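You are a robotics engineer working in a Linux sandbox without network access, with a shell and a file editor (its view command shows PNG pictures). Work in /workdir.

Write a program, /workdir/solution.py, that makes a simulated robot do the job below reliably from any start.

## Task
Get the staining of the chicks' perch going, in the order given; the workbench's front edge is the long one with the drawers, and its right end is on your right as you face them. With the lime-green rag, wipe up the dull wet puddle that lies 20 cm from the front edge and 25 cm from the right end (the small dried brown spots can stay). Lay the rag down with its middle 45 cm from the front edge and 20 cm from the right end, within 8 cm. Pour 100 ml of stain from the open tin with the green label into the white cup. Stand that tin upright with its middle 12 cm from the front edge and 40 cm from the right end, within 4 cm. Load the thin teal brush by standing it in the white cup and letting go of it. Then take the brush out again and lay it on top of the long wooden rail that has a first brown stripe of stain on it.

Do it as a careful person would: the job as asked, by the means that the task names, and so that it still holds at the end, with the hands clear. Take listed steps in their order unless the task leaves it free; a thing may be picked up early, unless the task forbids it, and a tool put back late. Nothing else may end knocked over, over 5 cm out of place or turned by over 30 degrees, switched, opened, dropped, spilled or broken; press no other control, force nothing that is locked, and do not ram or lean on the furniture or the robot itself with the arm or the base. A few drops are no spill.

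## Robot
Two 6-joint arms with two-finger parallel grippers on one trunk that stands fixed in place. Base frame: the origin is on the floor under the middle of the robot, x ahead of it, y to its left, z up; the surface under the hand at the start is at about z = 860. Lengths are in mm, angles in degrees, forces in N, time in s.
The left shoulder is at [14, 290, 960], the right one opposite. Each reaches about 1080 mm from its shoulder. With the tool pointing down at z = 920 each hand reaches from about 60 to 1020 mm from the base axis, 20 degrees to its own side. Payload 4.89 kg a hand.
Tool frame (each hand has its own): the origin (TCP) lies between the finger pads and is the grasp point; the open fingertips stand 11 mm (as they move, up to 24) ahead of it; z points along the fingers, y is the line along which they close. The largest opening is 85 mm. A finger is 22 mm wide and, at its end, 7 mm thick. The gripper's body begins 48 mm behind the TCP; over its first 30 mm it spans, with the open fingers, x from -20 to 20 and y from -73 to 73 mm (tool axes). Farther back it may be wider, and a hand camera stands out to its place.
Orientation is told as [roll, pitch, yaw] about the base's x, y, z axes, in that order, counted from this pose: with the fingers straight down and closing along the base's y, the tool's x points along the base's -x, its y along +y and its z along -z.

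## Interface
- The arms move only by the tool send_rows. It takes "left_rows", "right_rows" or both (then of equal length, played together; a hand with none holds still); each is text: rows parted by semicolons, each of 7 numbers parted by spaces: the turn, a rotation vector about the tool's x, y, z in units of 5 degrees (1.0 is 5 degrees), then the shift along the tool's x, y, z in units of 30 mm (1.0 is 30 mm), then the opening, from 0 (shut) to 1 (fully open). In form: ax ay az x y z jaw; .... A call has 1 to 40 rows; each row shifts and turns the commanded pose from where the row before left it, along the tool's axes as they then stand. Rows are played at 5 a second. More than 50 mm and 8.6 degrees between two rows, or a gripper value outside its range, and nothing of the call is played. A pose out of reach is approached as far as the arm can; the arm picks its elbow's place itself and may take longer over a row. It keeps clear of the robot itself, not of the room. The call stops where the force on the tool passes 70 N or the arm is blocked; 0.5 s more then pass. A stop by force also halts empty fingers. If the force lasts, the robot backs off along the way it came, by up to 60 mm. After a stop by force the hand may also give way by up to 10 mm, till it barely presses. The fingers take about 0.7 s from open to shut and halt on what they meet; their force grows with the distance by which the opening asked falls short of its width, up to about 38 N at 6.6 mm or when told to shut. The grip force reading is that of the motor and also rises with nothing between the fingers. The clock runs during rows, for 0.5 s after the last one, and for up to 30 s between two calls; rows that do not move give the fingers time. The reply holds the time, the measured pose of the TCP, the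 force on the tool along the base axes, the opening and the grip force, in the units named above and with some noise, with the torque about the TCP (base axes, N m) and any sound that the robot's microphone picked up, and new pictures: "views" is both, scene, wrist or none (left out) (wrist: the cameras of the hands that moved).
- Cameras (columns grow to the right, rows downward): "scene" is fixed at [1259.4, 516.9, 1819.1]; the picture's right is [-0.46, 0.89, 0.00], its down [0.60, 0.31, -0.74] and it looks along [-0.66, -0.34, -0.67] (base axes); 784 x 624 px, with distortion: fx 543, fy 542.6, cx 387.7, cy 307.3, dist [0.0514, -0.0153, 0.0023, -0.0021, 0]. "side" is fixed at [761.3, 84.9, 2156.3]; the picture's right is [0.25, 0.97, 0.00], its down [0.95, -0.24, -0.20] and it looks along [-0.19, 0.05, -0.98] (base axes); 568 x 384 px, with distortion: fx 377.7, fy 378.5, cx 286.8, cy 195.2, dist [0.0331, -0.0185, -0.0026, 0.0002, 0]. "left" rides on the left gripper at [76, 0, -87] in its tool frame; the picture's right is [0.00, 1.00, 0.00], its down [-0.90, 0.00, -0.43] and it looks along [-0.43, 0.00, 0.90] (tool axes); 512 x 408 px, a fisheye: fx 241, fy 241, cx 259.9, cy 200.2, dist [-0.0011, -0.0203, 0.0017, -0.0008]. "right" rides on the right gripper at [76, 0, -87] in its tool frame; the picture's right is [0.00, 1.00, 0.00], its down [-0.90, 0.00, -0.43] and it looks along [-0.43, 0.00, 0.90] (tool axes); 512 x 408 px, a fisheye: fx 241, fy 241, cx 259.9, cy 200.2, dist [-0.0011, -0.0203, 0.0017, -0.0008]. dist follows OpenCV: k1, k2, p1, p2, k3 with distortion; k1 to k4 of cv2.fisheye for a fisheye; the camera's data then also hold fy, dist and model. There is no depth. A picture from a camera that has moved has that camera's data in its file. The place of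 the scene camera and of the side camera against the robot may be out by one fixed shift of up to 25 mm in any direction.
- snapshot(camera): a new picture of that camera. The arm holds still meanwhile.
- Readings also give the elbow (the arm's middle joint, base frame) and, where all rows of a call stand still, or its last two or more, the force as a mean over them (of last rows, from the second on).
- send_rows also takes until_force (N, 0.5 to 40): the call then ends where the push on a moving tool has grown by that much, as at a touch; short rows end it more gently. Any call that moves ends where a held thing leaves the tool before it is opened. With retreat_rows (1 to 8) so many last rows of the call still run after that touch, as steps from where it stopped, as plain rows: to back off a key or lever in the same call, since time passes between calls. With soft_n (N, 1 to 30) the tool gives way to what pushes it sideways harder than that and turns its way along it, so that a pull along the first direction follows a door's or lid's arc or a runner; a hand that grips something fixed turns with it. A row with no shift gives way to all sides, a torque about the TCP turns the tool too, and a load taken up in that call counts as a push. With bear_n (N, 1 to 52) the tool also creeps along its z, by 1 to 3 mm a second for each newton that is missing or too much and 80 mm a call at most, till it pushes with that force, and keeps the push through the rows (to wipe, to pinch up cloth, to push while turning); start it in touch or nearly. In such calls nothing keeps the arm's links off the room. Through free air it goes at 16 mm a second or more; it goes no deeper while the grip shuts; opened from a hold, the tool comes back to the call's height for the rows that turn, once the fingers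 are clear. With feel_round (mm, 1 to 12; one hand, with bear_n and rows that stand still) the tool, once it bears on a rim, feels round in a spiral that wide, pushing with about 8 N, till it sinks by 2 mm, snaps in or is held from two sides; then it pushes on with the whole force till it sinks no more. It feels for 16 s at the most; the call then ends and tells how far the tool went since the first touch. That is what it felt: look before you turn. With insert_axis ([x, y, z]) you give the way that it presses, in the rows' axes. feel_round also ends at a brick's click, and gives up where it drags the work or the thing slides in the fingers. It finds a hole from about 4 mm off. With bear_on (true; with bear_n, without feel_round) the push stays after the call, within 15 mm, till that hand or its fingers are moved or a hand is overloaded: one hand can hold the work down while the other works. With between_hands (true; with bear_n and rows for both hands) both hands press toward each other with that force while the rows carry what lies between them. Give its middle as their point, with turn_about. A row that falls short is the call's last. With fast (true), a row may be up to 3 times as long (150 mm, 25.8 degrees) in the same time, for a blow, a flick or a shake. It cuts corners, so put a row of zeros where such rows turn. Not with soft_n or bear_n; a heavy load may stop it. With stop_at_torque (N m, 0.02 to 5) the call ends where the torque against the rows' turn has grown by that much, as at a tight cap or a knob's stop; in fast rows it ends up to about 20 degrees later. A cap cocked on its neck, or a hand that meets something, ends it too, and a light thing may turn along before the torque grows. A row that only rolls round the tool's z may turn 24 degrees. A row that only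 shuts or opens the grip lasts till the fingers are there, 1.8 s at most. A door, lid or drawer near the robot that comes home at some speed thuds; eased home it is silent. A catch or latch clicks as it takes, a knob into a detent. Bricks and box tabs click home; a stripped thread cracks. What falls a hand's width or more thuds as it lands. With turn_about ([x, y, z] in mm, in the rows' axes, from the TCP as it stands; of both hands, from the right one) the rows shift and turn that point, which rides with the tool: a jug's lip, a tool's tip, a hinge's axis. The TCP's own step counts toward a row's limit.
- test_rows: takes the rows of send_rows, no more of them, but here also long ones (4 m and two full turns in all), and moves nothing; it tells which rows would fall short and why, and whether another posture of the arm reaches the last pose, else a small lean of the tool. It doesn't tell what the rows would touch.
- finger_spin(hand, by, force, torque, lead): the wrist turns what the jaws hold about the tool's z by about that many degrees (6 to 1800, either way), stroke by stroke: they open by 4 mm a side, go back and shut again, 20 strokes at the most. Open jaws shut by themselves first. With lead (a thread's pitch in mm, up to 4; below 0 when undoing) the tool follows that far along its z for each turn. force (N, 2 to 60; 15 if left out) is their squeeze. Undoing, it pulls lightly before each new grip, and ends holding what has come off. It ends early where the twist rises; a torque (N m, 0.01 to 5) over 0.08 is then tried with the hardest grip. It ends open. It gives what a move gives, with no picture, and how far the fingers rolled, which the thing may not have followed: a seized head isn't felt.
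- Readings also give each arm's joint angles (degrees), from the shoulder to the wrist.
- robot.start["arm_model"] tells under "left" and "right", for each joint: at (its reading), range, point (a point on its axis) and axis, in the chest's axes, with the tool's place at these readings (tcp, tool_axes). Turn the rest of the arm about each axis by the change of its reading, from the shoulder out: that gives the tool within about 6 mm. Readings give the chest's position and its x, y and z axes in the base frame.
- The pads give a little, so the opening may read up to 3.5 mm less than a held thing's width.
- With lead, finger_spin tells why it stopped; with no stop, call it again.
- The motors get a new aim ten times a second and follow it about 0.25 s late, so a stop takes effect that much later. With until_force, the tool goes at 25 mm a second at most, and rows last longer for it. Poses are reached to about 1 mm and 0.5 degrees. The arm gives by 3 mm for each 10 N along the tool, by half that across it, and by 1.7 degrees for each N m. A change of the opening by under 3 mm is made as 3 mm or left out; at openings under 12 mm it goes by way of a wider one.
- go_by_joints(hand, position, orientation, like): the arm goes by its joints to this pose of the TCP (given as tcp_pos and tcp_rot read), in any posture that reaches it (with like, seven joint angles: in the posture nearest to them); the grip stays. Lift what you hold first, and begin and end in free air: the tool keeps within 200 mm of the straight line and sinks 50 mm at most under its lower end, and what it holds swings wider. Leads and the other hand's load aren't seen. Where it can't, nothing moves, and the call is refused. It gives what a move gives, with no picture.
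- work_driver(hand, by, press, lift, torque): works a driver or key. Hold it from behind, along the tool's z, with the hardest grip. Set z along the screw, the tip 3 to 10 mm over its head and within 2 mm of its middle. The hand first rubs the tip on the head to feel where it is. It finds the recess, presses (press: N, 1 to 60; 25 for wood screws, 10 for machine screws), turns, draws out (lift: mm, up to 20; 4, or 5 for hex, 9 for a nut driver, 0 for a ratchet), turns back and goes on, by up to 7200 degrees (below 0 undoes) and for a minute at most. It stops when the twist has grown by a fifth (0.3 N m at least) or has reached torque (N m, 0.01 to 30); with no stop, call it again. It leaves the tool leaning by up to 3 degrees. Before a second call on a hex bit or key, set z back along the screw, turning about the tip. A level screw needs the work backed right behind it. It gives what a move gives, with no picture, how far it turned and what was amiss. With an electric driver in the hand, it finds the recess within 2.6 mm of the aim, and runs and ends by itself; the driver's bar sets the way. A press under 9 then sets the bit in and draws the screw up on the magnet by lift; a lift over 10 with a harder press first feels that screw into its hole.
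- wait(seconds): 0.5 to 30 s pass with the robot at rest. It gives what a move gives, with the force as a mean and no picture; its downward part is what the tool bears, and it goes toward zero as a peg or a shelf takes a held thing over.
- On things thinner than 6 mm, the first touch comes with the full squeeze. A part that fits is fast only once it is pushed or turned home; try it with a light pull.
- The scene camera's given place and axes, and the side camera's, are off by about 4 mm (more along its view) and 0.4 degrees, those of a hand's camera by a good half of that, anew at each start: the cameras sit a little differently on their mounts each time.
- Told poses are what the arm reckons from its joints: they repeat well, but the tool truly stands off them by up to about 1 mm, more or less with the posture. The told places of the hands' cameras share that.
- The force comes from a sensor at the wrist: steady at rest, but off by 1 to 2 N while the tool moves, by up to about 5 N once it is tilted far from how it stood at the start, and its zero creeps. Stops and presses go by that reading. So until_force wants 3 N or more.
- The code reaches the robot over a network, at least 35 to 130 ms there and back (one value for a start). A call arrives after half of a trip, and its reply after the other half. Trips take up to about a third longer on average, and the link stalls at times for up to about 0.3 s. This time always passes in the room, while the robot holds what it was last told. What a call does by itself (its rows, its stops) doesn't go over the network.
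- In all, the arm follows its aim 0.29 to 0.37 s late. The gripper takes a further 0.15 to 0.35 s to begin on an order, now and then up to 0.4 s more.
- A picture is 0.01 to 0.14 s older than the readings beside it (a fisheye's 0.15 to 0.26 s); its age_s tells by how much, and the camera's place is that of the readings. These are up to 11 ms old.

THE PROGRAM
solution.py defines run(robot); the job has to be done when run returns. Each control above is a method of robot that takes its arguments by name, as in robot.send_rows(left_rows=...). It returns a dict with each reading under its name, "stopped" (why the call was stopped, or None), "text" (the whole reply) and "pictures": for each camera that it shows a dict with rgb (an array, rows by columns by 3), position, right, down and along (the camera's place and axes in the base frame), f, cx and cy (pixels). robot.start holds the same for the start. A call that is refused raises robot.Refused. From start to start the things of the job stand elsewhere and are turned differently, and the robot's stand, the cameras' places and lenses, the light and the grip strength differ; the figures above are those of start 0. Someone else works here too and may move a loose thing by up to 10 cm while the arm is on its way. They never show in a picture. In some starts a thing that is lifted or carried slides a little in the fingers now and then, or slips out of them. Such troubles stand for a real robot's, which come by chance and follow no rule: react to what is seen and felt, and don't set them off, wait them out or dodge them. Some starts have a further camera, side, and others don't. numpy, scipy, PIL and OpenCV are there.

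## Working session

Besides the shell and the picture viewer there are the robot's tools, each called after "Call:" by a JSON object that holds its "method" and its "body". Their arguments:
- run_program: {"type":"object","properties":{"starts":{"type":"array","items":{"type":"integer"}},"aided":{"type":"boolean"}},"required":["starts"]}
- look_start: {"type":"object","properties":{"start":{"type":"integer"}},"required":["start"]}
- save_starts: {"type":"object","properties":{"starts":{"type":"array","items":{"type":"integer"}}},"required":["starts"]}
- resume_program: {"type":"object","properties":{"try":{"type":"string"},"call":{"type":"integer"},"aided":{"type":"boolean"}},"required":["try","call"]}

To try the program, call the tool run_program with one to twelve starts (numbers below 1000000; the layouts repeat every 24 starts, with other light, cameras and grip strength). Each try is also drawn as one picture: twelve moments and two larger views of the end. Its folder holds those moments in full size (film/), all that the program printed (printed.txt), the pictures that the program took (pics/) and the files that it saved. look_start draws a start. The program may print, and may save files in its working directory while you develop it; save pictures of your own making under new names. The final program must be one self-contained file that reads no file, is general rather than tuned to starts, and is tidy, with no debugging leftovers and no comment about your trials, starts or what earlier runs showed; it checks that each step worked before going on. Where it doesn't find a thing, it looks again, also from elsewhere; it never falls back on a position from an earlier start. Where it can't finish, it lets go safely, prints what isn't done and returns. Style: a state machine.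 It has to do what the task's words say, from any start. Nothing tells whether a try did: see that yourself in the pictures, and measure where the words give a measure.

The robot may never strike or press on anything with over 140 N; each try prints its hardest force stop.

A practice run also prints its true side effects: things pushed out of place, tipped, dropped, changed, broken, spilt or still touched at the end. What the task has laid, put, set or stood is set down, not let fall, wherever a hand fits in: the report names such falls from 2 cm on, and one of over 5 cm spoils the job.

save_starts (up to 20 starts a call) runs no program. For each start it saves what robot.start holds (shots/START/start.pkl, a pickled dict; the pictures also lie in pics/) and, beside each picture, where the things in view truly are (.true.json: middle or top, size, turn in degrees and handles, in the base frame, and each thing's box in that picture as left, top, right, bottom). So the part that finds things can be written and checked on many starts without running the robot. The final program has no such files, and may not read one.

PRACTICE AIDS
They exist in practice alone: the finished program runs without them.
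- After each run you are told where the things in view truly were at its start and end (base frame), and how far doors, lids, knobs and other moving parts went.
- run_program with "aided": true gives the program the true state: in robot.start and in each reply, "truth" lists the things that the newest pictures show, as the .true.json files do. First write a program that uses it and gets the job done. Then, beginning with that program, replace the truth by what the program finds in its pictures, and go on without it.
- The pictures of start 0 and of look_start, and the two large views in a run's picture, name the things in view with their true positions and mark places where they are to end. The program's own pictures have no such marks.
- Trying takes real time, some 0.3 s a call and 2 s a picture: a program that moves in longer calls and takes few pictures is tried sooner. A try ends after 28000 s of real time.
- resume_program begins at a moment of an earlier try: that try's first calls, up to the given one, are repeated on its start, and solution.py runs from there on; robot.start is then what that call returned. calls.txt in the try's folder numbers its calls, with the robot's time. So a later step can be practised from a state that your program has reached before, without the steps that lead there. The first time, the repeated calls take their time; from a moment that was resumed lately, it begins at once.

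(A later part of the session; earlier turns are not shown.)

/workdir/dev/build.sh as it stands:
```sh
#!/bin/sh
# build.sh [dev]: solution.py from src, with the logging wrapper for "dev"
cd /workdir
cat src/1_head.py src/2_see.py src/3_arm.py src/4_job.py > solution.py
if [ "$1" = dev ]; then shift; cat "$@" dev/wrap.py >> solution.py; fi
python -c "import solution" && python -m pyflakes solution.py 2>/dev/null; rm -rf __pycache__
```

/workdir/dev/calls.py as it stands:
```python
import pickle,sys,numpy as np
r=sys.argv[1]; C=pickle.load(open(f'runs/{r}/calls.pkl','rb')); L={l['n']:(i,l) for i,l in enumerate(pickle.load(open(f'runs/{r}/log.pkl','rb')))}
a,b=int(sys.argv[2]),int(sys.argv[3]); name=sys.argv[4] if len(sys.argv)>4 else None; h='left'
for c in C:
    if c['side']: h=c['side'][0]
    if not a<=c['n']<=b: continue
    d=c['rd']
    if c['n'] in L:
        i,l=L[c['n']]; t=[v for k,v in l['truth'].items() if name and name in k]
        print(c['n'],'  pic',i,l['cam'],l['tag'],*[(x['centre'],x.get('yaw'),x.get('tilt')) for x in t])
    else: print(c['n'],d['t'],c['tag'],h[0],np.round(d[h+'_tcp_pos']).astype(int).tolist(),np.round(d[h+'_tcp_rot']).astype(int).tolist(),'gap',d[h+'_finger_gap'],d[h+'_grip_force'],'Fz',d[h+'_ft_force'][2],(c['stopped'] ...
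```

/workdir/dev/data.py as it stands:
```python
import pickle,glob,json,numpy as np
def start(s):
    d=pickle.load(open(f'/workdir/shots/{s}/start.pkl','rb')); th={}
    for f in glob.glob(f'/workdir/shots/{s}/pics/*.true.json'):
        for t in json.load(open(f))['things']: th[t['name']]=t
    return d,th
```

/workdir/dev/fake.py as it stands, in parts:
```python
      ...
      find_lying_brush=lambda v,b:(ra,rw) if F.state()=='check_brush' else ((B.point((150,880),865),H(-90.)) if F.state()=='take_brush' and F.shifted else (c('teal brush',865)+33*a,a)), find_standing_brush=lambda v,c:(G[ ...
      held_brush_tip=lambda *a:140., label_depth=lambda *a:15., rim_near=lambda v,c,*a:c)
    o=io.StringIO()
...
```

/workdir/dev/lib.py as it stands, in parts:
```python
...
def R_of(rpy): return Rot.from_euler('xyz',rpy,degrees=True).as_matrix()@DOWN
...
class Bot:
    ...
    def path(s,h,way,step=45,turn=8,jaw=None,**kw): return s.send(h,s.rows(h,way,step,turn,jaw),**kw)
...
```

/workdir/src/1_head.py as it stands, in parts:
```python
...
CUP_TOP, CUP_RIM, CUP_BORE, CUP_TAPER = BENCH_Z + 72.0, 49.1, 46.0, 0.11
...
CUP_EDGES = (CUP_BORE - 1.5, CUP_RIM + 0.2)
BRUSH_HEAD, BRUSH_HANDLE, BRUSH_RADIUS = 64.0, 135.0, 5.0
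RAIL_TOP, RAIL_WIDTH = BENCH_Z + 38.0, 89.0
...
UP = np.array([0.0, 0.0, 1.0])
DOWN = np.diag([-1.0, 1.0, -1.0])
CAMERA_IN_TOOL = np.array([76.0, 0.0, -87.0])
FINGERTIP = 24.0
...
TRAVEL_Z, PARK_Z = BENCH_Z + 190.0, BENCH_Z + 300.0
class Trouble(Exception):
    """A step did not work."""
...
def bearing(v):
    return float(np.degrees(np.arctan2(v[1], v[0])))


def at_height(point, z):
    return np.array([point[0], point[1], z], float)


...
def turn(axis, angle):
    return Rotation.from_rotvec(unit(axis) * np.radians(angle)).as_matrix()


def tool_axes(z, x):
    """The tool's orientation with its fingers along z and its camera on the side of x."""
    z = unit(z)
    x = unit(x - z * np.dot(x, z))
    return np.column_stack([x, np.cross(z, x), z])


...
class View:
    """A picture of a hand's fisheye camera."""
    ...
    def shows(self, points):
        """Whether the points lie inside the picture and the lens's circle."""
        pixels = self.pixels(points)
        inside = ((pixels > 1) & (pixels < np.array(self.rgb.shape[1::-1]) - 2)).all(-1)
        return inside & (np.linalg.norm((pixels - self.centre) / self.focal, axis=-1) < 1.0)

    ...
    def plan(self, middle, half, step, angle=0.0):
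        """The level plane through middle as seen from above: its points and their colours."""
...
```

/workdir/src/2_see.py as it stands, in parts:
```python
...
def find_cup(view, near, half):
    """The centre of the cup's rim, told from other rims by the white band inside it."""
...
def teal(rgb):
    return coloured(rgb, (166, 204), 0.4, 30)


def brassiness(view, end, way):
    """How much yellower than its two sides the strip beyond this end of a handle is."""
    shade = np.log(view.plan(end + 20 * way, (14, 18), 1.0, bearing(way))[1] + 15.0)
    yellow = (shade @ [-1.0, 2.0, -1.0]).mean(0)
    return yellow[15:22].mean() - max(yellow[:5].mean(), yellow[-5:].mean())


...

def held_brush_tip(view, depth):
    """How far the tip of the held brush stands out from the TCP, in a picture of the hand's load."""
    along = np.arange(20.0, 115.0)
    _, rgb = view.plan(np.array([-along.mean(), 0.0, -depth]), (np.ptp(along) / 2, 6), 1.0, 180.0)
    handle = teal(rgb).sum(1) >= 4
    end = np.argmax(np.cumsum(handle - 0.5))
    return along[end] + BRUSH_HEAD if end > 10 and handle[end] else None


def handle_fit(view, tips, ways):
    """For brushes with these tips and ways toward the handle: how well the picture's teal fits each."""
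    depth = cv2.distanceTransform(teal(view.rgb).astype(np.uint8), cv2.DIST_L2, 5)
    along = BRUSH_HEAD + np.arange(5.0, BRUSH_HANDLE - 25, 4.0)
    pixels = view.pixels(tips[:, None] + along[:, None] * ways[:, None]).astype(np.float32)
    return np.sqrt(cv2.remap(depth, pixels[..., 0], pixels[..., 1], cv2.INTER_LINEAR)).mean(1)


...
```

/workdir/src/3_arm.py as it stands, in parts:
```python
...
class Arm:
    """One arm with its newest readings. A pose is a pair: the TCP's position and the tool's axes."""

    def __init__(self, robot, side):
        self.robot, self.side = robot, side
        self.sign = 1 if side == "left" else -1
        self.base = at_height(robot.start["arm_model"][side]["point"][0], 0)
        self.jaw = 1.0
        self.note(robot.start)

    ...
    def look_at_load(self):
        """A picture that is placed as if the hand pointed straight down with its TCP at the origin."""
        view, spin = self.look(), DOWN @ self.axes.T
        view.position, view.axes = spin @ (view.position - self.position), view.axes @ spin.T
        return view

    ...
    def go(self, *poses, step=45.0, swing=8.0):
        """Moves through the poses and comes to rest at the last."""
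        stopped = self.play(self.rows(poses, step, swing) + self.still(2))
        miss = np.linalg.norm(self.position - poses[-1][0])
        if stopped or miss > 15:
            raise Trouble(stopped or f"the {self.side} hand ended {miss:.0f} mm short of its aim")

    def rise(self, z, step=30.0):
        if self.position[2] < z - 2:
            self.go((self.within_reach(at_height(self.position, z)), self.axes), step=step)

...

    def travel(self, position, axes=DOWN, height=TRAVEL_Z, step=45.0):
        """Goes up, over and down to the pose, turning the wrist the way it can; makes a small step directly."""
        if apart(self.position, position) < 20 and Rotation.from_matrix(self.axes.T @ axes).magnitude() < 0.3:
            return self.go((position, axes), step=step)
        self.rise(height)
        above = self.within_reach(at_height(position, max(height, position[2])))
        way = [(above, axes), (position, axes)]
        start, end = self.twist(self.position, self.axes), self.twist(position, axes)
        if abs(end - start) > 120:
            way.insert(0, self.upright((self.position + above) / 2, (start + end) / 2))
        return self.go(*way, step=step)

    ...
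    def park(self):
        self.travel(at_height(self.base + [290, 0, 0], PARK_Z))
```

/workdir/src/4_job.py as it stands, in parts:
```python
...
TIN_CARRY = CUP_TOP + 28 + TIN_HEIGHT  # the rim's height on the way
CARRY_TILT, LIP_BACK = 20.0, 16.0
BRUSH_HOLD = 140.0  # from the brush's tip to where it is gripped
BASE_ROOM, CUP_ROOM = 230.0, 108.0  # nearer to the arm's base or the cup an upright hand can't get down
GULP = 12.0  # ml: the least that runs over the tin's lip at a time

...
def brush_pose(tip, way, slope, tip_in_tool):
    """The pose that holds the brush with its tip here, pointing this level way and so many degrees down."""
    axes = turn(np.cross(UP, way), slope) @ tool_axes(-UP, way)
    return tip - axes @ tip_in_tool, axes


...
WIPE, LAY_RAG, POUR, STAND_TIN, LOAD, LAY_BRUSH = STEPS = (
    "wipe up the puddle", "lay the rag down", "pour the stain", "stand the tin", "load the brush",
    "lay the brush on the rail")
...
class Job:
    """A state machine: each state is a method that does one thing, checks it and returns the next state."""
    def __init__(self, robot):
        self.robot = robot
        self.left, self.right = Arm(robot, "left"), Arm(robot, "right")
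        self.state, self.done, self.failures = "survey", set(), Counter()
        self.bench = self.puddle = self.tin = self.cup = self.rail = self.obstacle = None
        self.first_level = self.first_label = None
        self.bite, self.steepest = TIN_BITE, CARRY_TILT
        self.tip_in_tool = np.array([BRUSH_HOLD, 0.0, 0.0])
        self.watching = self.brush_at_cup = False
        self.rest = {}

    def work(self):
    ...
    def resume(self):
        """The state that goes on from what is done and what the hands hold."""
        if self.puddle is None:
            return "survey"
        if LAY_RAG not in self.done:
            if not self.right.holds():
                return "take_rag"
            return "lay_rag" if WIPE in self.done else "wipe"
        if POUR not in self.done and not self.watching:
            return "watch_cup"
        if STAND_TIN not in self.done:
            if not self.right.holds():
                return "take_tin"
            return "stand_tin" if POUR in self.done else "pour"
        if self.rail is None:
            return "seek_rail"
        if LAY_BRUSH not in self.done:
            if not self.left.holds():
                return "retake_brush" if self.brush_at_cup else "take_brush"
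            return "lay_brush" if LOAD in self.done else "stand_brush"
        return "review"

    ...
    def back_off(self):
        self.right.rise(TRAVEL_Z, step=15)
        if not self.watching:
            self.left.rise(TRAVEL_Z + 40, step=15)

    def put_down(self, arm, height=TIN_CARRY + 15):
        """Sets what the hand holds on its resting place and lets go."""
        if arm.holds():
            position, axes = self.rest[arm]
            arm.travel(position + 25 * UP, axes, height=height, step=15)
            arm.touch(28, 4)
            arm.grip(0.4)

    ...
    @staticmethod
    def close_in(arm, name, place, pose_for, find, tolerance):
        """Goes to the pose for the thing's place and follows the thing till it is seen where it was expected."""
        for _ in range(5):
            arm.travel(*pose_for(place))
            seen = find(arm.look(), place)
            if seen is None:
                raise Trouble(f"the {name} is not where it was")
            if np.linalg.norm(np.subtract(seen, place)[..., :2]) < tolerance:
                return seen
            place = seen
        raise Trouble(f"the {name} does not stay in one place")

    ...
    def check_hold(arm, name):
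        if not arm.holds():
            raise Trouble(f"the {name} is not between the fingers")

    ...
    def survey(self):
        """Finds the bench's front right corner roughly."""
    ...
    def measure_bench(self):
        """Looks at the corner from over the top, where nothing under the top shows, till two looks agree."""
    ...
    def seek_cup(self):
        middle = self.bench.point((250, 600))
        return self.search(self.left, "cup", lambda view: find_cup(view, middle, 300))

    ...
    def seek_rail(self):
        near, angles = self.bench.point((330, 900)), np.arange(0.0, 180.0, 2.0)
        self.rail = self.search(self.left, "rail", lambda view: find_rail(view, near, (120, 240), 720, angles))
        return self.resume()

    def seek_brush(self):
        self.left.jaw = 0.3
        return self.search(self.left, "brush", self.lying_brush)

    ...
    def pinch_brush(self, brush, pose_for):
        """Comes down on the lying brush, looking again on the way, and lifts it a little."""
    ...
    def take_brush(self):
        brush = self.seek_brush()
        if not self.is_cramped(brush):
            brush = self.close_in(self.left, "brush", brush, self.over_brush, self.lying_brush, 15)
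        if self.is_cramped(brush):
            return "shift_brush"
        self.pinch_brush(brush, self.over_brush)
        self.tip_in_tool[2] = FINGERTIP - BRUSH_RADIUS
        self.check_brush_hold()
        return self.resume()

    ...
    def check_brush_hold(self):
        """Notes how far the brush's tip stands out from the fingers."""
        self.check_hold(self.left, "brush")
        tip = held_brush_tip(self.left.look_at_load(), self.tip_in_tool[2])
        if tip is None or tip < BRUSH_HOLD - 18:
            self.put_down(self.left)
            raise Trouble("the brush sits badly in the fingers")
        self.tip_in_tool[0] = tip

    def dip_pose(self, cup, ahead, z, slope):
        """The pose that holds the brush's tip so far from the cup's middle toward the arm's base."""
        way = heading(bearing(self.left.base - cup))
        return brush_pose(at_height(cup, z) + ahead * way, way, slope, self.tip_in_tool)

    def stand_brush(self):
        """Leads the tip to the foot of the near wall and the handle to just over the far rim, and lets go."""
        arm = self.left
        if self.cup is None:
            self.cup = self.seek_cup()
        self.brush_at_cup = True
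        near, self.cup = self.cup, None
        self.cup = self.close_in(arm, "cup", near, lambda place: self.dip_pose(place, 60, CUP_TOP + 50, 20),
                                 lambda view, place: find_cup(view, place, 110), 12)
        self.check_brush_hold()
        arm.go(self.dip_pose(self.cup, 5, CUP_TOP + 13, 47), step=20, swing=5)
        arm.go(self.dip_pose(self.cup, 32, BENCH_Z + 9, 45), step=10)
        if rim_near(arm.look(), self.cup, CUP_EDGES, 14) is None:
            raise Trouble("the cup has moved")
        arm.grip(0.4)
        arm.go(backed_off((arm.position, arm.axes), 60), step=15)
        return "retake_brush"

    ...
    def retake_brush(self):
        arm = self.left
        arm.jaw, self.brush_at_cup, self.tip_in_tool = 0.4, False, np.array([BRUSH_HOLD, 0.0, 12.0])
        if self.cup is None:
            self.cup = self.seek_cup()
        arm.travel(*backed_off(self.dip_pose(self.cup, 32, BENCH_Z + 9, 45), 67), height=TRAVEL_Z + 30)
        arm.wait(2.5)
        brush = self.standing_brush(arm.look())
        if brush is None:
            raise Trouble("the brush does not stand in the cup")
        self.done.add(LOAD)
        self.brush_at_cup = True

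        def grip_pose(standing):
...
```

```bash
cd /workdir && python dev/calls.py 016_start110 14 95 cup | grep -v "rise/go\|/wait" | cut -c1-150 | sed 's/take_brush/tb/; s/close_in/ci/; s/travel/tr/' | awk '/pic/ || /touch|grip|stand_brush/' | cut -c1-140; grep -c shift_brush <(python dev/show.py 016_start104) <(python dev/show.py 016_start106)
```

```text
15   pic 5 left seek_brush/search ([516.0, -41.0, 896.0], 84.0, 0)
17   pic 6 left ci ([516.0, -41.0, 896.0], 84.0, 0)
19   pic 7 left pinch_brush ([516.0, -41.0, 896.0], 84.0, 0)
20 37.9 pinch_brush/touch l [439, 259, 886] [0, 25, 154] gap 25.6 0.0 Fz 0.9 stopped in row 19 (left hand): the force on the tool changed by
22 41.1 pinch_brush/grip l [439, 259, 887] [0, 25, 154] gap 9.5 41.8 Fz 0.8 
26 54.7 put_down/touch l [422, 17, 886] [0, 25, 100] gap 9.5 41.9 Fz 0.5 stopped in row 12 (left hand): the force on the tool changed by as 
27 56.2 put_down/grip l [422, 17, 886] [0, 25, 100] gap 34.4 0.2 Fz -0.1 
30   pic 8 left seek_rail/search ([516.0, -41.0, 896.0], 84.0, 0)
32   pic 9 left tb/seek_brush/search ([516.0, -41.0, 896.0], 84.0, 0)
34   pic 10 left shift_brush/seek_brush/search ([516.0, -41.0, 896.0], 84.0, 0)
36   pic 11 left shift_brush/ci ([516.0, -41.0, 896.0], 84.0, 0)
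38   pic 12 left shift_brush/pinch_brush ([516.0, -41.0, 896.0], 84.0, 0)
39 79.6 shift_brush/pinch_brush/touch l [420, 19, 885] [0, 25, 100] gap 25.2 0.1 Fz 0.2 stopped in row 19 (left hand): the force on the tool
41 82.8 shift_brush/pinch_brush/grip l [420, 18, 887] [0, 25, 100] gap 9.5 42.0 Fz 0.0 
45 97.8 shift_brush/put_down/touch l [512, 393, 887] [0, 25, 90] gap 9.5 41.7 Fz 0.8 stopped in row 12 (left hand): the force on the tool ch
46 99.1 shift_brush/put_down/grip l [512, 393, 887] [0, 25, 90] gap 34.4 0.0 Fz 0.0 
49   pic 13 left tb/seek_brush/search ([516.0, -41.0, 896.0], 84.0, 0)
51   pic 14 left tb/ci ([516.0, -41.0, 896.0], 84.0, 0)
53   pic 15 left tb/pinch_brush ([516.0, -41.0, 896.0], 84.0, 0)
54 117.6 tb/pinch_brush/touch l [515, 324, 883] [0, 0, -90] gap 25.2 0.1 Fz 1.0 stopped in row 19 (left hand): the force on the tool changed
56 120.9 tb/pinch_brush/grip l [515, 325, 884] [0, 0, -90] gap 9.2 41.6 Fz 0.3 
58   pic 16 left tb/check_brush_hold/look_at_load ([516.0, -41.0, 896.0], 84.0, 0)
60 129.1 stand_brush/ci/tr/go l [560, -82, 1048] [0, -20, -45] gap 7.9 42.0 Fz 0.2 
61   pic 17 left stand_brush/ci ([519.0, -70.0, 896.0], 94.0, 0)
63 132.7 stand_brush/ci/tr/go l [564, -113, 1047] [0, -20, -46] gap 7.9 41.6 Fz 0.2 
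64   pic 18 left stand_brush/ci ([527.0, -91.0, 896.0], 103.0, 0)
66 136.3 stand_brush/ci/tr/go l [572, -136, 1048] [0, -20, -47] gap 7.6 41.7 Fz 0.1 
67   pic 19 left stand_brush/ci ([528.0, -93.0, 896.0], 104.0, 0)
68   pic 20 left stand_brush/check_brush_hold/look_at_load ([528.0, -93.0, 896.0], 104.0, 0)
69 139.3 stand_brush/go l [585, -152, 1068] [0, -47, -48] gap 7.6 41.9 Fz -0.5 
70 140.9 stand_brush/go l [578, -145, 1029] [0, -46, -48] gap 0.0 30.6 Fz -0.1 stopped in row 6 (left hand): the held thing left the tool; t
74   pic 21 left retb ([561.0, -153.0, 896.0], 94.0, 0)
77   pic 22 left tb/seek_brush/search ([561.0, -153.0, 896.0], 94.0, 0)
79   pic 23 left tb/seek_brush/search ([561.0, -153.0, 896.0], 94.0, 0)
81   pic 24 left tb/ci ([561.0, -153.0, 896.0], 94.0, 0)
83   pic 25 left tb/pinch_brush ([561.0, -153.0, 896.0], 94.0, 0)
84 167.4 tb/pinch_brush/touch l [609, -187, 955] [0, 0, -53] gap 25.9 0.0 Fz 1.1 stopped in row 18 (left hand): the force on the tool change
86 170.4 tb/pinch_brush/grip l [609, -187, 956] [0, 0, -53] gap 8.5 42.0 Fz 0.3 
88   pic 26 left tb/check_brush_hold/look_at_load ([561.0, -153.0, 896.0], 94.0, 0)
90 176.9 stand_brush/ci/tr/go l [573, -138, 1048] [0, -20, -47] gap 8.5 41.8 Fz -0.4 
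91   pic 27 left stand_brush/ci ([561.0, -153.0, 896.0], 94.0, 0)
93 180.7 stand_brush/ci/tr/go l [604, -199, 1049] [0, -20, -49] gap 8.5 41.9 Fz -0.6 
94   pic 28 left stand_brush/ci ([561.0, -153.0, 896.0], 94.0, 0)
95   pic 29 left stand_brush/check_brush_hold/look_at_load ([561.0, -153.0, 896.0], 94.0, 0)
/dev/fd/63:1
/dev/fd/62:1
```

```bash
cd /workdir && python dev/show.py 016_start110:15,16,17,18,19,20,21,25; python - <<'E'
import pickle
L=pickle.load(open('runs/016_start110/log.pkl','rb'))
for i in (15,16,17,18,19,21,25): t=L[i]['truth'].get('teal brush'); print(i,t and (t['centre'],t.get('yaw'),t.get('tilt')),L[i]['rd']['left_wrist_torque'],L[i]['rd']['left_ft_force'])
E
```

```text
15 ([513.0, 364.0, 865.0], 90.0, 0) [0.04, -0.05, 0.01] [-0.3, -0.3, 0.3]
16 ([516.0, 364.0, 890.0], 90.0, 0) [0.0, -0.1, -0.02] [-0.5, -0.1, -0.6]
17 ([538.0, -58.0, 986.0], 134.0, 46) [-0.05, -0.12, 0.02] [-1.1, 0.5, 0.2]
18 ([541.0, -88.0, 987.0], 133.0, 44) [-0.05, -0.11, 0.0] [-0.9, 0.5, 0.2]
19 ([547.0, -108.0, 992.0], 131.0, 40) [-0.06, -0.24, 0.04] [-2.0, 0.7, 0.1]
21 ([583.0, -156.0, 937.0], 127.0, 113) [-0.11, -0.2, 0.04] [-1.6, 0.9, 0.0]
25 ([583.0, -156.0, 937.0], 127.0, 113) [0.02, -0.09, 0.02] [-0.4, -0.1, 0.2]
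```

View /workdir/v/m1.png

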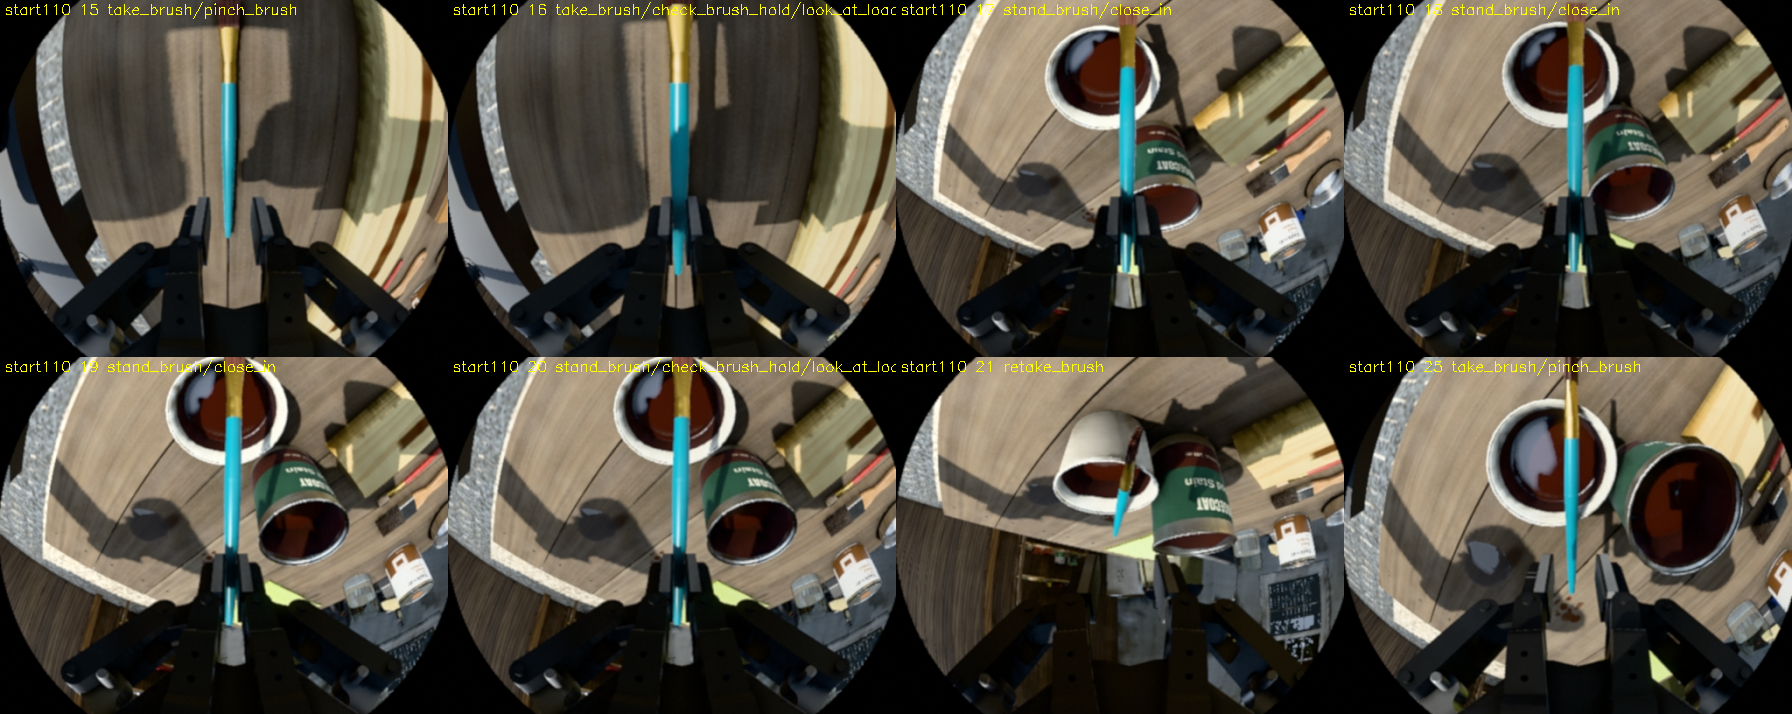

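```bash
cd /workdir && cat > dev/droop.py <<'E'
import sys,pickle,glob,os; sys.path.insert(0,'dev')
from data import *; from show import *; from lib import R_of
exec(''.join(open(f'src/{n}.py').read() for n in('1_head','2_see','3_arm','4_job')))
np.set_printoptions(precision=2,suppress=True,linewidth=200)
def collect():
    D=[]
    for r in sorted(glob.glob('runs/0*')):
        if r<'runs/009' or not os.path.exists(r+'/log.pkl'): continue
        for i,l in enumerate(pickle.load(open(r+'/log.pkl','rb'))):
            t=l['tag']; d=l['rd']
            if l['cam']=='left' and 1.5<d['left_finger_gap']<14 and t.startswith(('take_brush/check','stand_brush','lay_brush')):
                P=np.array(d['left_tcp_pos']); R=R_of(d['left_tcp_rot']); b=l['truth'].get('teal brush'); tr=None
                if b:
                    sl=b['tilt'] if b['tilt']<90 else 180-b['tilt']
                    tr=(R.T@(b['centre']-P), sl-np.degrees(np.arcsin(-R[2,0])))
                D.append(dict(run=r[5:],i=i,tag=t,pic=l['pic'],P=P,R=R,tr=tr,gap=d['left_finger_gap']))
    pickle.dump(D,open('v/held.pkl','wb')); return D
def loadview(d):
    v=View(d['pic']); spin=DOWN@d['R'].T; v.position,v.axes=spin@(v.position-d['P']),v.axes@spin.T; return v
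if __name__=='__main__':
    D=collect(); print(len(D))
    A=[d for d in D if d['tr']]
    for tag in('take_brush','stand_brush/c','stand_brush','lay_brush'):
        X=np.array([np.r_[d['tr'][0],d['tr'][1]] for d in A if (d['tag'].startswith(tag) if tag!='stand_brush' else d['tag']==tag)]); print(tag,len(X),np.percentile(X,[5,50,95],axis=0).round(0).tolist())
    print([(d['run'],d['i'],d['tag'][:14],d['tr'][0].round().tolist(),round(d['tr'][1])) for d in A if abs(d['tr'][1])>4])
E
python dev/droop.py
```

```text
245
take_brush 37 [[39.0, -0.0, 19.0, -0.0], [41.0, 0.0, 20.0, 0.0], [43.0, 1.0, 20.0, 15.0]]
stand_brush/c 73 [[39.0, -1.0, 19.0, -0.0], [41.0, 0.0, 20.0, 0.0], [47.0, 1.0, 28.0, 25.0]]
stand_brush 34 [[39.0, -1.0, 19.0, -1.0], [41.0, 0.0, 20.0, -0.0], [43.0, 1.0, 20.0, 1.0]]
lay_brush 45 [[37.0, -1.0, 10.0, 1.0], [40.0, -0.0, 13.0, 7.0], [43.0, 1.0, 20.0, 89.0]]
[('009_start25', 50, 'lay_brush/clos', [41.0, -0.0, 12.0], 8), ('009_start26', 50, 'lay_brush/clos', [38.0, 0.0, 14.0], 7), ('009_start29', 52, 'lay_brush/clos', [37.0, 0.0, 15.0], 18), ('009_start3', 49, 'lay_brush/clos', [37.0, -0.0, 15.0], 26), ('009_start3', 50, 'lay_brush/clos', [39.0, -0.0, 16.0], 23), ('009_start3', 51, 'lay_brush/clos', [40.0, 0.0, 16.0], 23), ('009_start3', 52, 'lay_brush/clos', [40.0, -0.0, 15.0], 23), ('009_start3', 53, 'lay_brush/clos', [41.0, -0.0, 15.0], 23), ('009_start3', 54, 'lay_brush/clos', [41.0, 0.0, 16.0], 23), ('009_start3', 60, 'take_brush/che', [39.0, 0.0, 19.0], 90), ('009_start3', 61, 'lay_brush/clos', [40.0, -0.0, 19.0], 89), ('009_start3', 62, 'lay_brush/clos', [40.0, 0.0, 20.0], 90), ('009_start3', 63, 'lay_brush/clos', [39.0, 0.0, 20.0], 90), ('009_start30', 51, 'lay_brush/clos', [44.0, 0.0, 10.0], 6), ('009_start33', 50, 'lay_brush/clos', [40.0, 0.0,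 11.0], 7), ('009_start34', 52, 'lay_brush/clos', [43.0, -0.0, 22.0], 26), ('009_start35', 51, 'lay_brush/clos', [38.0, -0.0, 13.0], 6), ('009_start35', 52, 'lay_brush/clos', [37.0, 0.0, 13.0], 6), ('009_start8', 50, 'lay_brush/clos', [38.0, -0.0, 14.0], 6), ('010_start51', 51, 'lay_brush/clos', [41.0, -0.0, 13.0], 11), ('010_start62', 53, 'lay_brush/clos', [41.0, -1.0, 12.0], 8), ('010_start66', 52, 'lay_brush/clos', [39.0, -1.0, 18.0], 12), ('010_start68', 51, 'lay_brush/clos', [40.0, 0.0, 13.0], 13), ('012_start27', 51, 'lay_brush/clos', [39.0, -0.0, 14.0], 6), ('012_start31', 50, 'lay_brush/clos', [42.0, -0.0, 12.0], 9), ('012_start32', 52, 'lay_brush/clos', [41.0, 1.0, 12.0], 7), ('012_start37', 52, 'lay_brush/clos', [37.0, -0.0, 17.0], 7), ('012_start46', 54, 'lay_brush/clos', [39.0, -0.0, 15.0], 4), ('012_start46', 55, 'lay_brush/clos', [40.0, 0.0, 13.0], 4), ('012_start47', 54, 'lay_brush/clos', [40.0, -0.0, 13.0], 6), ('012_start67', 57, 'lay_brush/clos', [41.0, 1.0, 11.0], 9), ('016_start104', 22, 'lay_brush/clos', [43.0, 0.0, 10.0], 7), ('016_start110', 17, 'stand_brush/cl', [52.0, 1.0, 47.0], 26), ('016_start110', 18, 'stand_brush/cl', [52.0, 0.0, 45.0], 24), ('016_start110', 19, 'stand_brush/cl', [54.0, 1.0, 39.0], 20), ('016_start110', 20, 'stand_brush/ch', [54.0, 1.0, 39.0], 20), ('016_start110', 26, 'take_brush/che', [40.0, -0.0, 19.0], 65), ('016_start110', 27, 'stand_brush/cl', [39.0, -0.0, 20.0], 46), ('016_start110', 28, 'stand_brush/cl', [40.0, 0.0, 19.0], 47), ('016_start110', 29, 'stand_brush/ch', [40.0, 0.0, 19.0], 47), ('016_start110', 30, 'stand_brush', [40.0, 1.0, 19.0], 27), ('016_start110', 33, 'lay_brush/clos', [38.0, -1.0, 13.0], 87)]
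```

```bash
cd /workdir && cat > dev/droop2.py <<'E'
from droop import *
D=pickle.load(open('v/held.pkl','rb'))
def measure(view,depth):
    along = np.arange(20.0, 135.0, 0.5)
    _, rgb = view.plan(np.array([-along.mean(), 0.0, -depth]), (np.ptp(along) / 2, 9), 0.5, 180.0)
    t=teal(rgb); handle = t.sum(1) >= 8
    end = np.argmax(np.cumsum(handle - 0.5))
    sec=t[max(end-56,0):end-6].mean(0)>0.4; k=np.flatnonzero(sec); w=(np.ptp(k)+1)/2 if len(k) else 0
    return along[end],w,rgb
rows=[];tiles=[]
for d in D:
    if d['tag'].startswith('lay'): continue
    e,w,rgb=measure(loadview(d),19); z=d['tr'][0][2] if d['tr'] else np.nan
    rows.append((w,e,z)); tiles.append((d,rgb))
R=np.array(rows); print(np.percentile(R[:,0],[0,2,5,25,50,75,100]))
o=np.argsort(R[:,0]); print([(tiles[i][0]['run'][4:],tiles[i][0]['i'],R[i].tolist()[:2],round(float(R[i,2]),0)) for i in o[:12]])
sel=list(o[:14])+list(o[14::12])
cv2.imwrite('v/m1.png',cv2.resize(np.hstack([tiles[i][1] for i in sel]).astype(np.uint8)[...,::-1],None,fx=1.6,fy=1.6))
E
python dev/droop2.py
```

```text
[ 0.   7.5  8.5  9.   9.5 10.  11.5]
[('start103', 46, [0.0, 20.0], nan), ('start110', 17, [7.5, 83.0], 47.0), ('start110', 19, [7.5, 87.0], 39.0), ('start110', 18, [7.5, 84.0], 45.0), ('start110', 20, [7.5, 87.0], 39.0), ('start39', 44, [8.5, 75.0], 19.0), ('start35', 46, [8.5, 76.5], 20.0), ('start39', 43, [8.5, 75.0], 19.0), ('start67', 53, [8.5, 76.0], 20.0), ('start31', 47, [8.5, 75.0], 20.0), ('start104', 52, [8.5, 76.0], nan), ('start39', 45, [8.5, 74.5], 19.0)]
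```

View /workdir/v/m1.png

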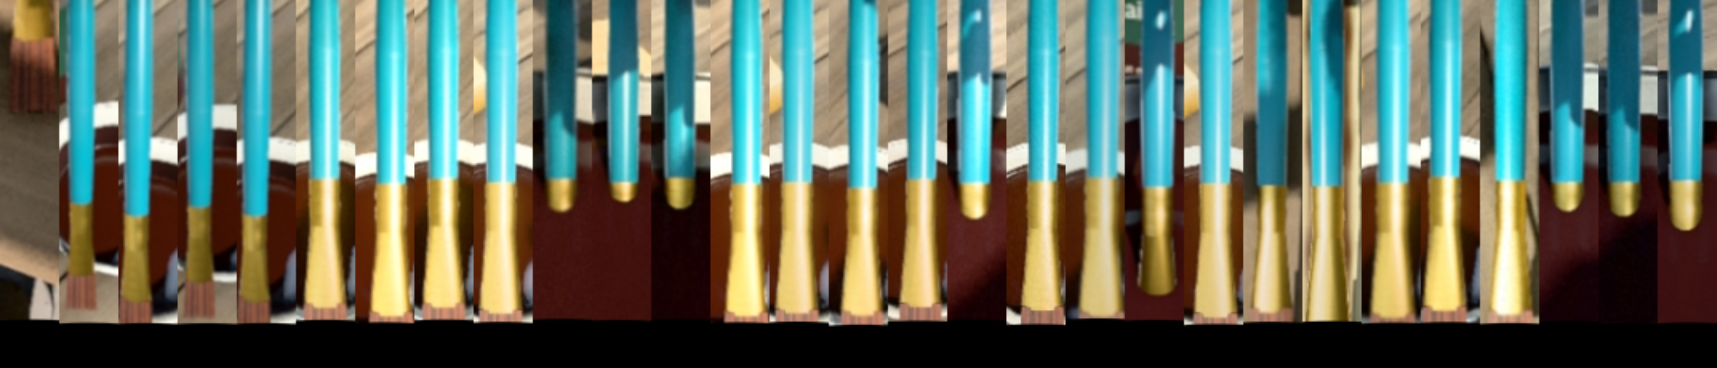

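```bash
cd /workdir && cat > dev/droop3.py <<'E'
from droop import *
D=pickle.load(open('v/held.pkl','rb'))
def measure(view,depth):
    along = np.arange(20.0, 130.0)
    _, rgb = view.plan(np.array([-along.mean(), 0.0, -depth]), (np.ptp(along) / 2, 6), 1.0, 180.0)
    handle = teal(rgb).sum(1) >= 4
    end = np.argmax(np.cumsum(handle - 0.5))
    yellow = (np.log(rgb[end:, 4:9] + 15.0) @ [-1.0, 2.0, -1.0]).mean(1)
    return along[end], np.argmax(np.cumsum((yellow > 0.02) - 0.5)), np.median(yellow[5:22]), np.min(yellow[5:22])
R=[];T=[]
for d in D:
    if d['tag'].startswith('lay') or d['tag']=='stand_brush': continue
    R.append(measure(loadview(d),19)); T.append((d['run'][4:],d['i']))
R=np.array(R); print(len(R)); print(np.percentile(R,[0,2,5,25,50,75,100],axis=0)); o=np.argsort(R[:,1]); print([(T[i],R[i,:2].tolist()) for i in o[:12]])
E
python dev/droop3.py
```

```text
144
[[20.   23.    0.06 -0.27]
 [74.   27.    0.2   0.17]
 [74.   41.    0.21  0.19]
 [75.   42.    0.28  0.25]
 [76.   43.    0.32  0.28]
 [76.   44.    0.42  0.34]
 [87.   99.    0.84  0.66]]
[(('start110', 17), [83.0, 23.0]), (('start110', 18), [84.0, 24.0]), (('start110', 19), [87.0, 27.0]), (('start110', 20), [87.0, 27.0]), (('start47', 48), [77.0, 40.0]), (('start28', 52), [76.0, 41.0]), (('start28', 54), [75.0, 41.0]), (('start28', 53), [75.0, 41.0]), (('start64', 47), [76.0, 41.0]), (('start55', 45), [76.0, 41.0]), (('start39', 44), [75.0, 41.0]), (('start99', 49), [76.0, 41.0])]
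```

```bash
cd /workdir && python - <<'E'
def edit(p,pairs):
    s=open(p).read()
    for a,b in pairs:
        assert s.count(a)==1,a
        s=s.replace(a,b)
    open(p,'w').write(s)
edit('src/1_head.py',[('BRUSH_HEAD, BRUSH_HANDLE, BRUSH_RADIUS = 64.0, 135.0, 5.0','BRUSH_HEAD, BRUSH_FERRULE, BRUSH_HANDLE, BRUSH_RADIUS = 64.0, 40.5, 135.0, 5.0')])
s=open('src/2_see.py').read(); a=s.index('def held_brush_tip'); b=s.index('def handle_fit')
edit('src/2_see.py',[(s[a:b],'''def find_held_brush(view, depth):
    """How far the held brush's tip is from the grip, and how far it droops: then its ferrule looks short."""
    along = np.arange(20.0, 130.0)
    points, rgb = view.plan(np.array([-along.mean(), 0.0, -depth]), (np.ptp(along) / 2, 6), 1.0, 180.0)
    handle = teal(rgb).sum(1) >= 4
    start = np.argmax(np.cumsum(handle - 0.5))
    if start <= 10 or not handle[start]:
        return None
    end = start + np.argmax(np.cumsum((yellowness(rgb[start:, 4:9]).mean(1) > 0.02) - 0.5))
    if not view.shows(points[:end + 3, 6]).all():
        return along[start] + BRUSH_HEAD, 0.0
    seeming = along[[start, end]]
    slant = (seeming - CAMERA_IN_TOOL[0]) / (depth - CAMERA_IN_TOOL[2])
    for droop in np.arange(0.0, 60.0):
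        reach = seeming / (np.cos(np.radians(droop)) - slant * np.sin(np.radians(droop)))
        if reach[1] - reach[0] > BRUSH_FERRULE:
            return reach[0] + BRUSH_HEAD, droop
    return None


'''),
('''def brassiness(view, end, way):
    """How much yellower than its two sides the strip beyond this end of a handle is."""
    shade = np.log(view.plan(end + 20 * way, (14, 18), 1.0, bearing(way))[1] + 15.0)
    yellow = (shade @ [-1.0, 2.0, -1.0]).mean(0)
''','''def yellowness(rgb):
    return np.log(rgb + 15.0) @ [-1.0, 2.0, -1.0]


def brassiness(view, end, way):
    """How much yellower than its two sides the strip beyond this end of a handle is."""
    yellow = yellowness(view.plan(end + 20 * way, (14, 18), 1.0, bearing(way))[1]).mean(0)
''')])
edit('src/3_arm.py',[('''    def __init__(self, robot, side):
        self.robot, self.side = robot, side
''','''    def __init__(self, robot, side, travel_z):
        self.robot, self.side, self.travel_z = robot, side, travel_z
'''),
('axes=DOWN, height=TRAVEL_Z, step=45.0):','axes=DOWN, height=None, step=45.0):'),
('''        self.rise(height)
''','''        height = height or self.travel_z
        self.rise(height)
''')])
edit('src/4_job.py',[
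('Arm(robot, "left"), Arm(robot, "right")','Arm(robot, "left", BRUSH_CARRY), Arm(robot, "right", TRAVEL_Z)'),
('''BRUSH_HOLD = 140.0  # from the brush's tip to where it is gripped
''','''BRUSH_HOLD = 140.0  # from the brush's tip to where it is gripped
BRUSH_CARRY = CUP_TOP + 190  # the TCP's height at which even a hanging brush clears the cup
'''),
('''        self.tip_in_tool = np.array([BRUSH_HOLD, 0.0, 0.0])
''','''        self.tip_in_tool, self.droop = np.array([BRUSH_HOLD, 0.0, 0.0]), 0.0
'''),
('self.left.rise(TRAVEL_Z + 40, step=15)','self.left.rise(BRUSH_CARRY, step=15)'),
('''    def put_down(self, arm, height=TIN_CARRY + 15):
        """Sets what the hand holds on its resting place and lets go."""
''','''    def put_down(self, arm, height=BRUSH_CARRY):
        """Sets what the hand holds on its resting place and lets go."""
'''),
('''        self.tip_in_tool[2] = FINGERTIP - BRUSH_RADIUS
''',''),
('''        """Notes how far the brush's tip stands out from the fingers."""
        self.check_hold(self.left, "brush")
        tip = held_brush_tip(self.left.look_at_load(), self.tip_in_tool[2])
        if tip is None or tip < BRUSH_HOLD - 18:
            self.put_down(self.left)
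            raise Trouble("the brush sits badly in the fingers")
        self.tip_in_tool[0] = tip
''','''        """Notes where the brush's tip is, as the brush may slide and turn in the fingers."""
        self.check_hold(self.left, "brush")
        depth = FINGERTIP - BRUSH_RADIUS
        held = find_held_brush(self.left.look_at_load(), depth)
        if held is None or held[0] < BRUSH_HOLD - 18:
            self.put_down(self.left)
            raise Trouble("the brush sits badly in the fingers")
        reach, self.droop = held
        self.tip_in_tool = turn([0, -1, 0], self.droop) @ [reach, 0.0, 0.0] + [0.0, 0.0, depth]
'''),
('''        return brush_pose(at_height(cup, z) + ahead * way, way, slope, self.tip_in_tool)
''','''        return brush_pose(at_height(cup, z) + ahead * way, way, slope - self.droop, self.tip_in_tool)

    def over_cup(self, cup):
        return self.dip_pose(cup, 60, CUP_TOP + 50, max(20.0, self.droop))
'''),
('''        near, self.cup = self.cup, None
        self.cup = self.close_in(arm, "cup", near, lambda place: self.dip_pose(place, 60, CUP_TOP + 50, 20),
                                 lambda view, place: find_cup(view, place, 110), 12)
''','''        position, axes = self.over_cup(self.cup)
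        arm.travel(at_height(position, BRUSH_CARRY), axes)
        self.check_brush_hold()
        near, self.cup = self.cup, None
        self.cup = self.close_in(arm, "cup", near, self.over_cup, lambda view, place: find_cup(view, place, 110), 12)
'''),
('''        arm.jaw, self.brush_at_cup, self.tip_in_tool = 0.4, False, np.array([BRUSH_HOLD, 0.0, 12.0])
''','''        arm.jaw, self.brush_at_cup = 0.4, False
        self.tip_in_tool, self.droop = np.array([BRUSH_HOLD, 0.0, 12.0]), 0.0
'''),
('BENCH_Z + 9, 45), 67), height=TRAVEL_Z + 30)','BENCH_Z + 9, 45), 67))'),
])
E
sed -i 's/held_brush_tip=lambda \*a:140\./find_held_brush=lambda *a:(140.,float(__import__("os").environ.get("DROOP",0)))/' dev/fake.py
cat > dev/droop4.py <<'E'
from droop import *
D=pickle.load(open('v/held.pkl','rb')); o=[]; n=0
for d in D:
    if d['tag'].startswith('lay') or d['tag']=='stand_brush': continue
    h=find_held_brush(loadview(d),19); n+=1
    if h is None or h[1]>0:
        c=None if h is None else turn([0,-1,0],h[1])@[h[0]-99.5,0,0]+[0,0,19]
        print(d['run'],d['i'],h,c,d['tr'] and d['tr'][0])
print(n)
E
python dev/droop4.py; dev/build.sh; python dev/fake.py | grep -v "{} {} $" | cut -c1-250;  DROOP=45 python dev/fake.py | grep -v "{} {} $" | cut -c1-250
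```

```text
012_start47 48 (np.float64(141.02441290210035), np.float64(1.0)) [41.52  0.   19.72] [41.72  0.34 19.8 ]
013_start103 46 None None None
016_start110 17 (np.float64(159.4192979297121), np.float64(26.0)) [53.86  0.   45.27] [51.97  0.68 46.62]
016_start110 18 (np.float64(159.1465784148279), np.float64(24.0)) [54.49  0.   43.26] [52.27  0.22 44.8 ]
016_start110 19 (np.float64(158.6692800256514), np.float64(18.0)) [56.27  0.   37.28] [54.12  0.82 39.29]
016_start110 20 (np.float64(158.6692800256514), np.float64(18.0)) [56.27  0.   37.28] [54.12  0.82 39.29]
144
19 t 285 calls 99 pics 60 ['Poured 96 ml.', 'The job is done.'] {} {} shifted
19 t 288 calls 100 pics 60 ['Poured 96 ml.', 'The job is done.'] {} {} shifted
```

```bash
cd /workdir && cat > dev/exp_droop.py <<'E'

def run(robot):
    j=Job(robot); j.survey(); j.measure_bench(); j.right.park(); j.done|={WIPE,LAY_RAG,POUR,STAND_TIN}
    j.seek_rail(); j.cup=j.seek_cup(); arm=j.left; b=j.seek_brush()
    lean={370:25,320:38,220:14}[int(round((j.bench.corner[1]+800-20)/50)*50+20)]
    def pose(b,height=125.):
        return b[0]-92*b[1]+height*UP, turn(np.cross(UP,-b[1]),lean)@tool_axes(-UP,b[1])
    b=j.close_in(arm,"brush",b,pose,j.lying_brush,15); j.pinch_brush(b,pose); j.tip_in_tool[2]=19
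    old=j.check_brush_hold
    def check(): old(); print(lean,j.tip_in_tool.round(),j.droop)
    j.check_brush_hold=check
    j.review=lambda:'end'; j.state='stand_brush'; j.work()
E
dev/build.sh dev dev/exp_droop.py
```

```text
(no output)
```

Call:
{"method": "run_program", "body": {"starts": [104,106,110], "aided": true}}

```text
start 104: the program ran to its end; ended at 113 s after 59 calls; force stops 0; side effects: none; picture: runs/017_start104/film.png
truly, at the start (base frame, mm): microfibre rag middle [972.0, -262.0, 863.0], its own corners [[838.0, -143.0, 863.0], [851.0, -386.0, 863.0], [1097.0, -376.0, 863.0], [1085.0, -132.0, 863.0]], 100% lying open; workbench top [745.0, 370.0, 860.0], turned -90.0 degrees; open stain tin middle [615.0, 16.0, 918.0], turned 25.0 degrees; stain cup middle [553.0, 189.0, 896.0], turned 48.0 degrees; teal brush middle [532.0, 402.0, 865.0], turned -152.0 degrees; long perch rail middle [690.0, 500.0, 879.0], turned -90.0 degrees
truly, at the end (base frame, mm): microfibre rag middle [972.0, -262.0, 863.0], its own corners [[838.0, -143.0, 863.0], [851.0, -386.0, 863.0], [1097.0, -376.0, 863.0], [1085.0, -132.0, 863.0]], 100% lying open; workbench top [745.0, 370.0, 860.0], turned -90.0 degrees; open stain tin middle [615.0, 16.0, 918.0], turned 25.0 degrees; stain cup middle [553.0, 189.0, 896.0], turned 48.0 degrees; teal brush middle [690.0, 515.0, 903.0], turned -91.0 degrees; long perch rail middle [690.0, 500.0, 879.0], turned -90.0 degrees; stirring stick middle [435.0, 720.0, 862.0], turned -90.0 degrees
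truly, parts that move: right bench drawer slides from 0 (shut) to 330 (open) mm: 0 at the start, 0 to 0 on the way, 0 at the end; middle bench drawer slides from 0 (shut) to 330 (open) mm: 0 at the start, 0 to 0 on the way, 0 at the end; drill chuck turns from 0 (shut) to 360 (open) degrees: 0 at the start, 0 to 0 on the way, 0 at the end; drill trigger slides from 0 (shut) to 8 (open) mm: -0 at the start, -0 to -0 on the way, -0 at the end; drill direction switch slides from 0 (shut) to 8 (open) mm: 0 at the start, 0 to 0 on the way, 0 at the end
25 [130.   0.  85.] 27.0
25 [131.   0.  91.] 29.0
The job is done.

start 106: the program ran to its end; ended at 244 s after 145 calls; force stops 0; side effects: stain cup was pushed out of place; picture: runs/017_start106/film.png
truly, at the start (base frame, mm): microfibre rag middle [972.0, -312.0, 863.0], its own corners [[838.0, -193.0, 863.0], [851.0, -437.0, 863.0], [1097.0, -426.0, 863.0], [1085.0, -183.0, 863.0]], 100% lying open; workbench top [745.0, 320.0, 860.0], turned -90.0 degrees; open stain tin middle [657.0, -5.0, 918.0], turned -166.0 degrees; stain cup middle [515.0, 94.0, 896.0], turned 52.0 degrees; teal brush middle [451.0, 273.0, 865.0], turned -178.0 degrees; long perch rail middle [690.0, 450.0, 879.0], turned -90.0 degrees
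truly, at the end (base frame, mm): microfibre rag middle [972.0, -312.0, 863.0], its own corners [[838.0, -193.0, 863.0], [851.0, -437.0, 863.0], [1097.0, -426.0, 863.0], [1085.0, -183.0, 863.0]], 100% lying open; workbench top [745.0, 320.0, 860.0], turned -90.0 degrees; open stain tin middle [665.0, -12.0, 918.0], turned -164.0 degrees; stain cup middle [475.0, 127.0, 896.0], turned 46.0 degrees; teal brush middle [550.0, 67.0, 911.0], turned 138.0 degrees; long perch rail middle [690.0, 450.0, 879.0], turned -90.0 degrees; stirring stick middle [435.0, 670.0, 862.0], turned -90.0 degrees
truly, parts that move: right bench drawer slides from 0 (shut) to 330 (open) mm: 0 at the start, 0 to 0 on the way, 0 at the end; middle bench drawer slides from 0 (shut) to 330 (open) mm: 0 at the start, 0 to 0 on the way, 0 at the end; drill chuck turns from 0 (shut) to 360 (open) degrees: 0 at the start, 0 to 0 on the way, 0 at the end
38 [109.   0. 110.] 40.0
38 [130.   0.  19.] 0.0
stand_brush: stopped in row 13 (left hand): the held thing left the tool; the commanded pose is now the measured one
retake_brush: the brush does not stand in the cup
shift_brush: the brush has moved
shift_brush: the brush has moved
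shift_brush: the brush has moved
shift_brush: the brush has moved
shift_brush: the brush is not between the fingers
shift_brush: the brush is not between the fingers
Not done: load the brush, lay the brush on the rail

start 110: the program ran to its end; ended at 112 s after 59 calls; force stops 0; side effects: none; picture: runs/017_start110/film.png
truly, at the start (base frame, mm): microfibre rag middle [972.0, -412.0, 863.0], its own corners [[838.0, -293.0, 863.0], [851.0, -536.0, 863.0], [1097.0, -526.0, 863.0], [1085.0, -282.0, 863.0]], 100% lying open; workbench top [745.0, 220.0, 860.0], turned -90.0 degrees; open stain tin middle [648.0, -115.0, 918.0], turned -161.0 degrees; stain cup middle [516.0, -41.0, 896.0], turned 84.0 degrees; teal brush middle [464.0, 248.0, 865.0], turned 154.0 degrees; long perch rail middle [669.0, 342.0, 879.0], turned 94.0 degrees
truly, at the end (base frame, mm): microfibre rag middle [972.0, -412.0, 863.0], its own corners [[838.0, -293.0, 863.0], [851.0, -536.0, 863.0], [1097.0, -526.0, 863.0], [1085.0, -282.0, 863.0]], 100% lying open; workbench top [745.0, 220.0, 860.0], turned -90.0 degrees; open stain tin middle [648.0, -115.0, 918.0], turned -161.0 degrees; stain cup middle [518.0, -39.0, 896.0], turned 82.0 degrees; teal brush middle [669.0, 338.0, 903.0], turned -86.0 degrees; long perch rail middle [669.0, 342.0, 879.0], turned 94.0 degrees; stirring stick middle [435.0, 570.0, 862.0], turned -90.0 degrees
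truly, parts that move: right bench drawer slides from 0 (shut) to 330 (open) mm: 0 at the start, 0 to 0 on the way, 0 at the end; middle bench drawer slides from 0 (shut) to 330 (open) mm: 0 at the start, 0 to 0 on the way, 0 at the end; drill chuck turns from 0 (shut) to 360 (open) degrees: 0 at the start, 0 to 0 on the way, 0 at the end; drill trigger slides from 0 (shut) to 8 (open) mm: -0 at the start, -0 to -0 on the way, -0 at the end; drill direction switch slides from 0 (shut) to 8 (open) mm: 0 at the start, 0 to 0 on the way, 0 at the end
14 [148.   0.  53.] 13.0
14 [148.   0.  53.] 13.0
The job is done.
```

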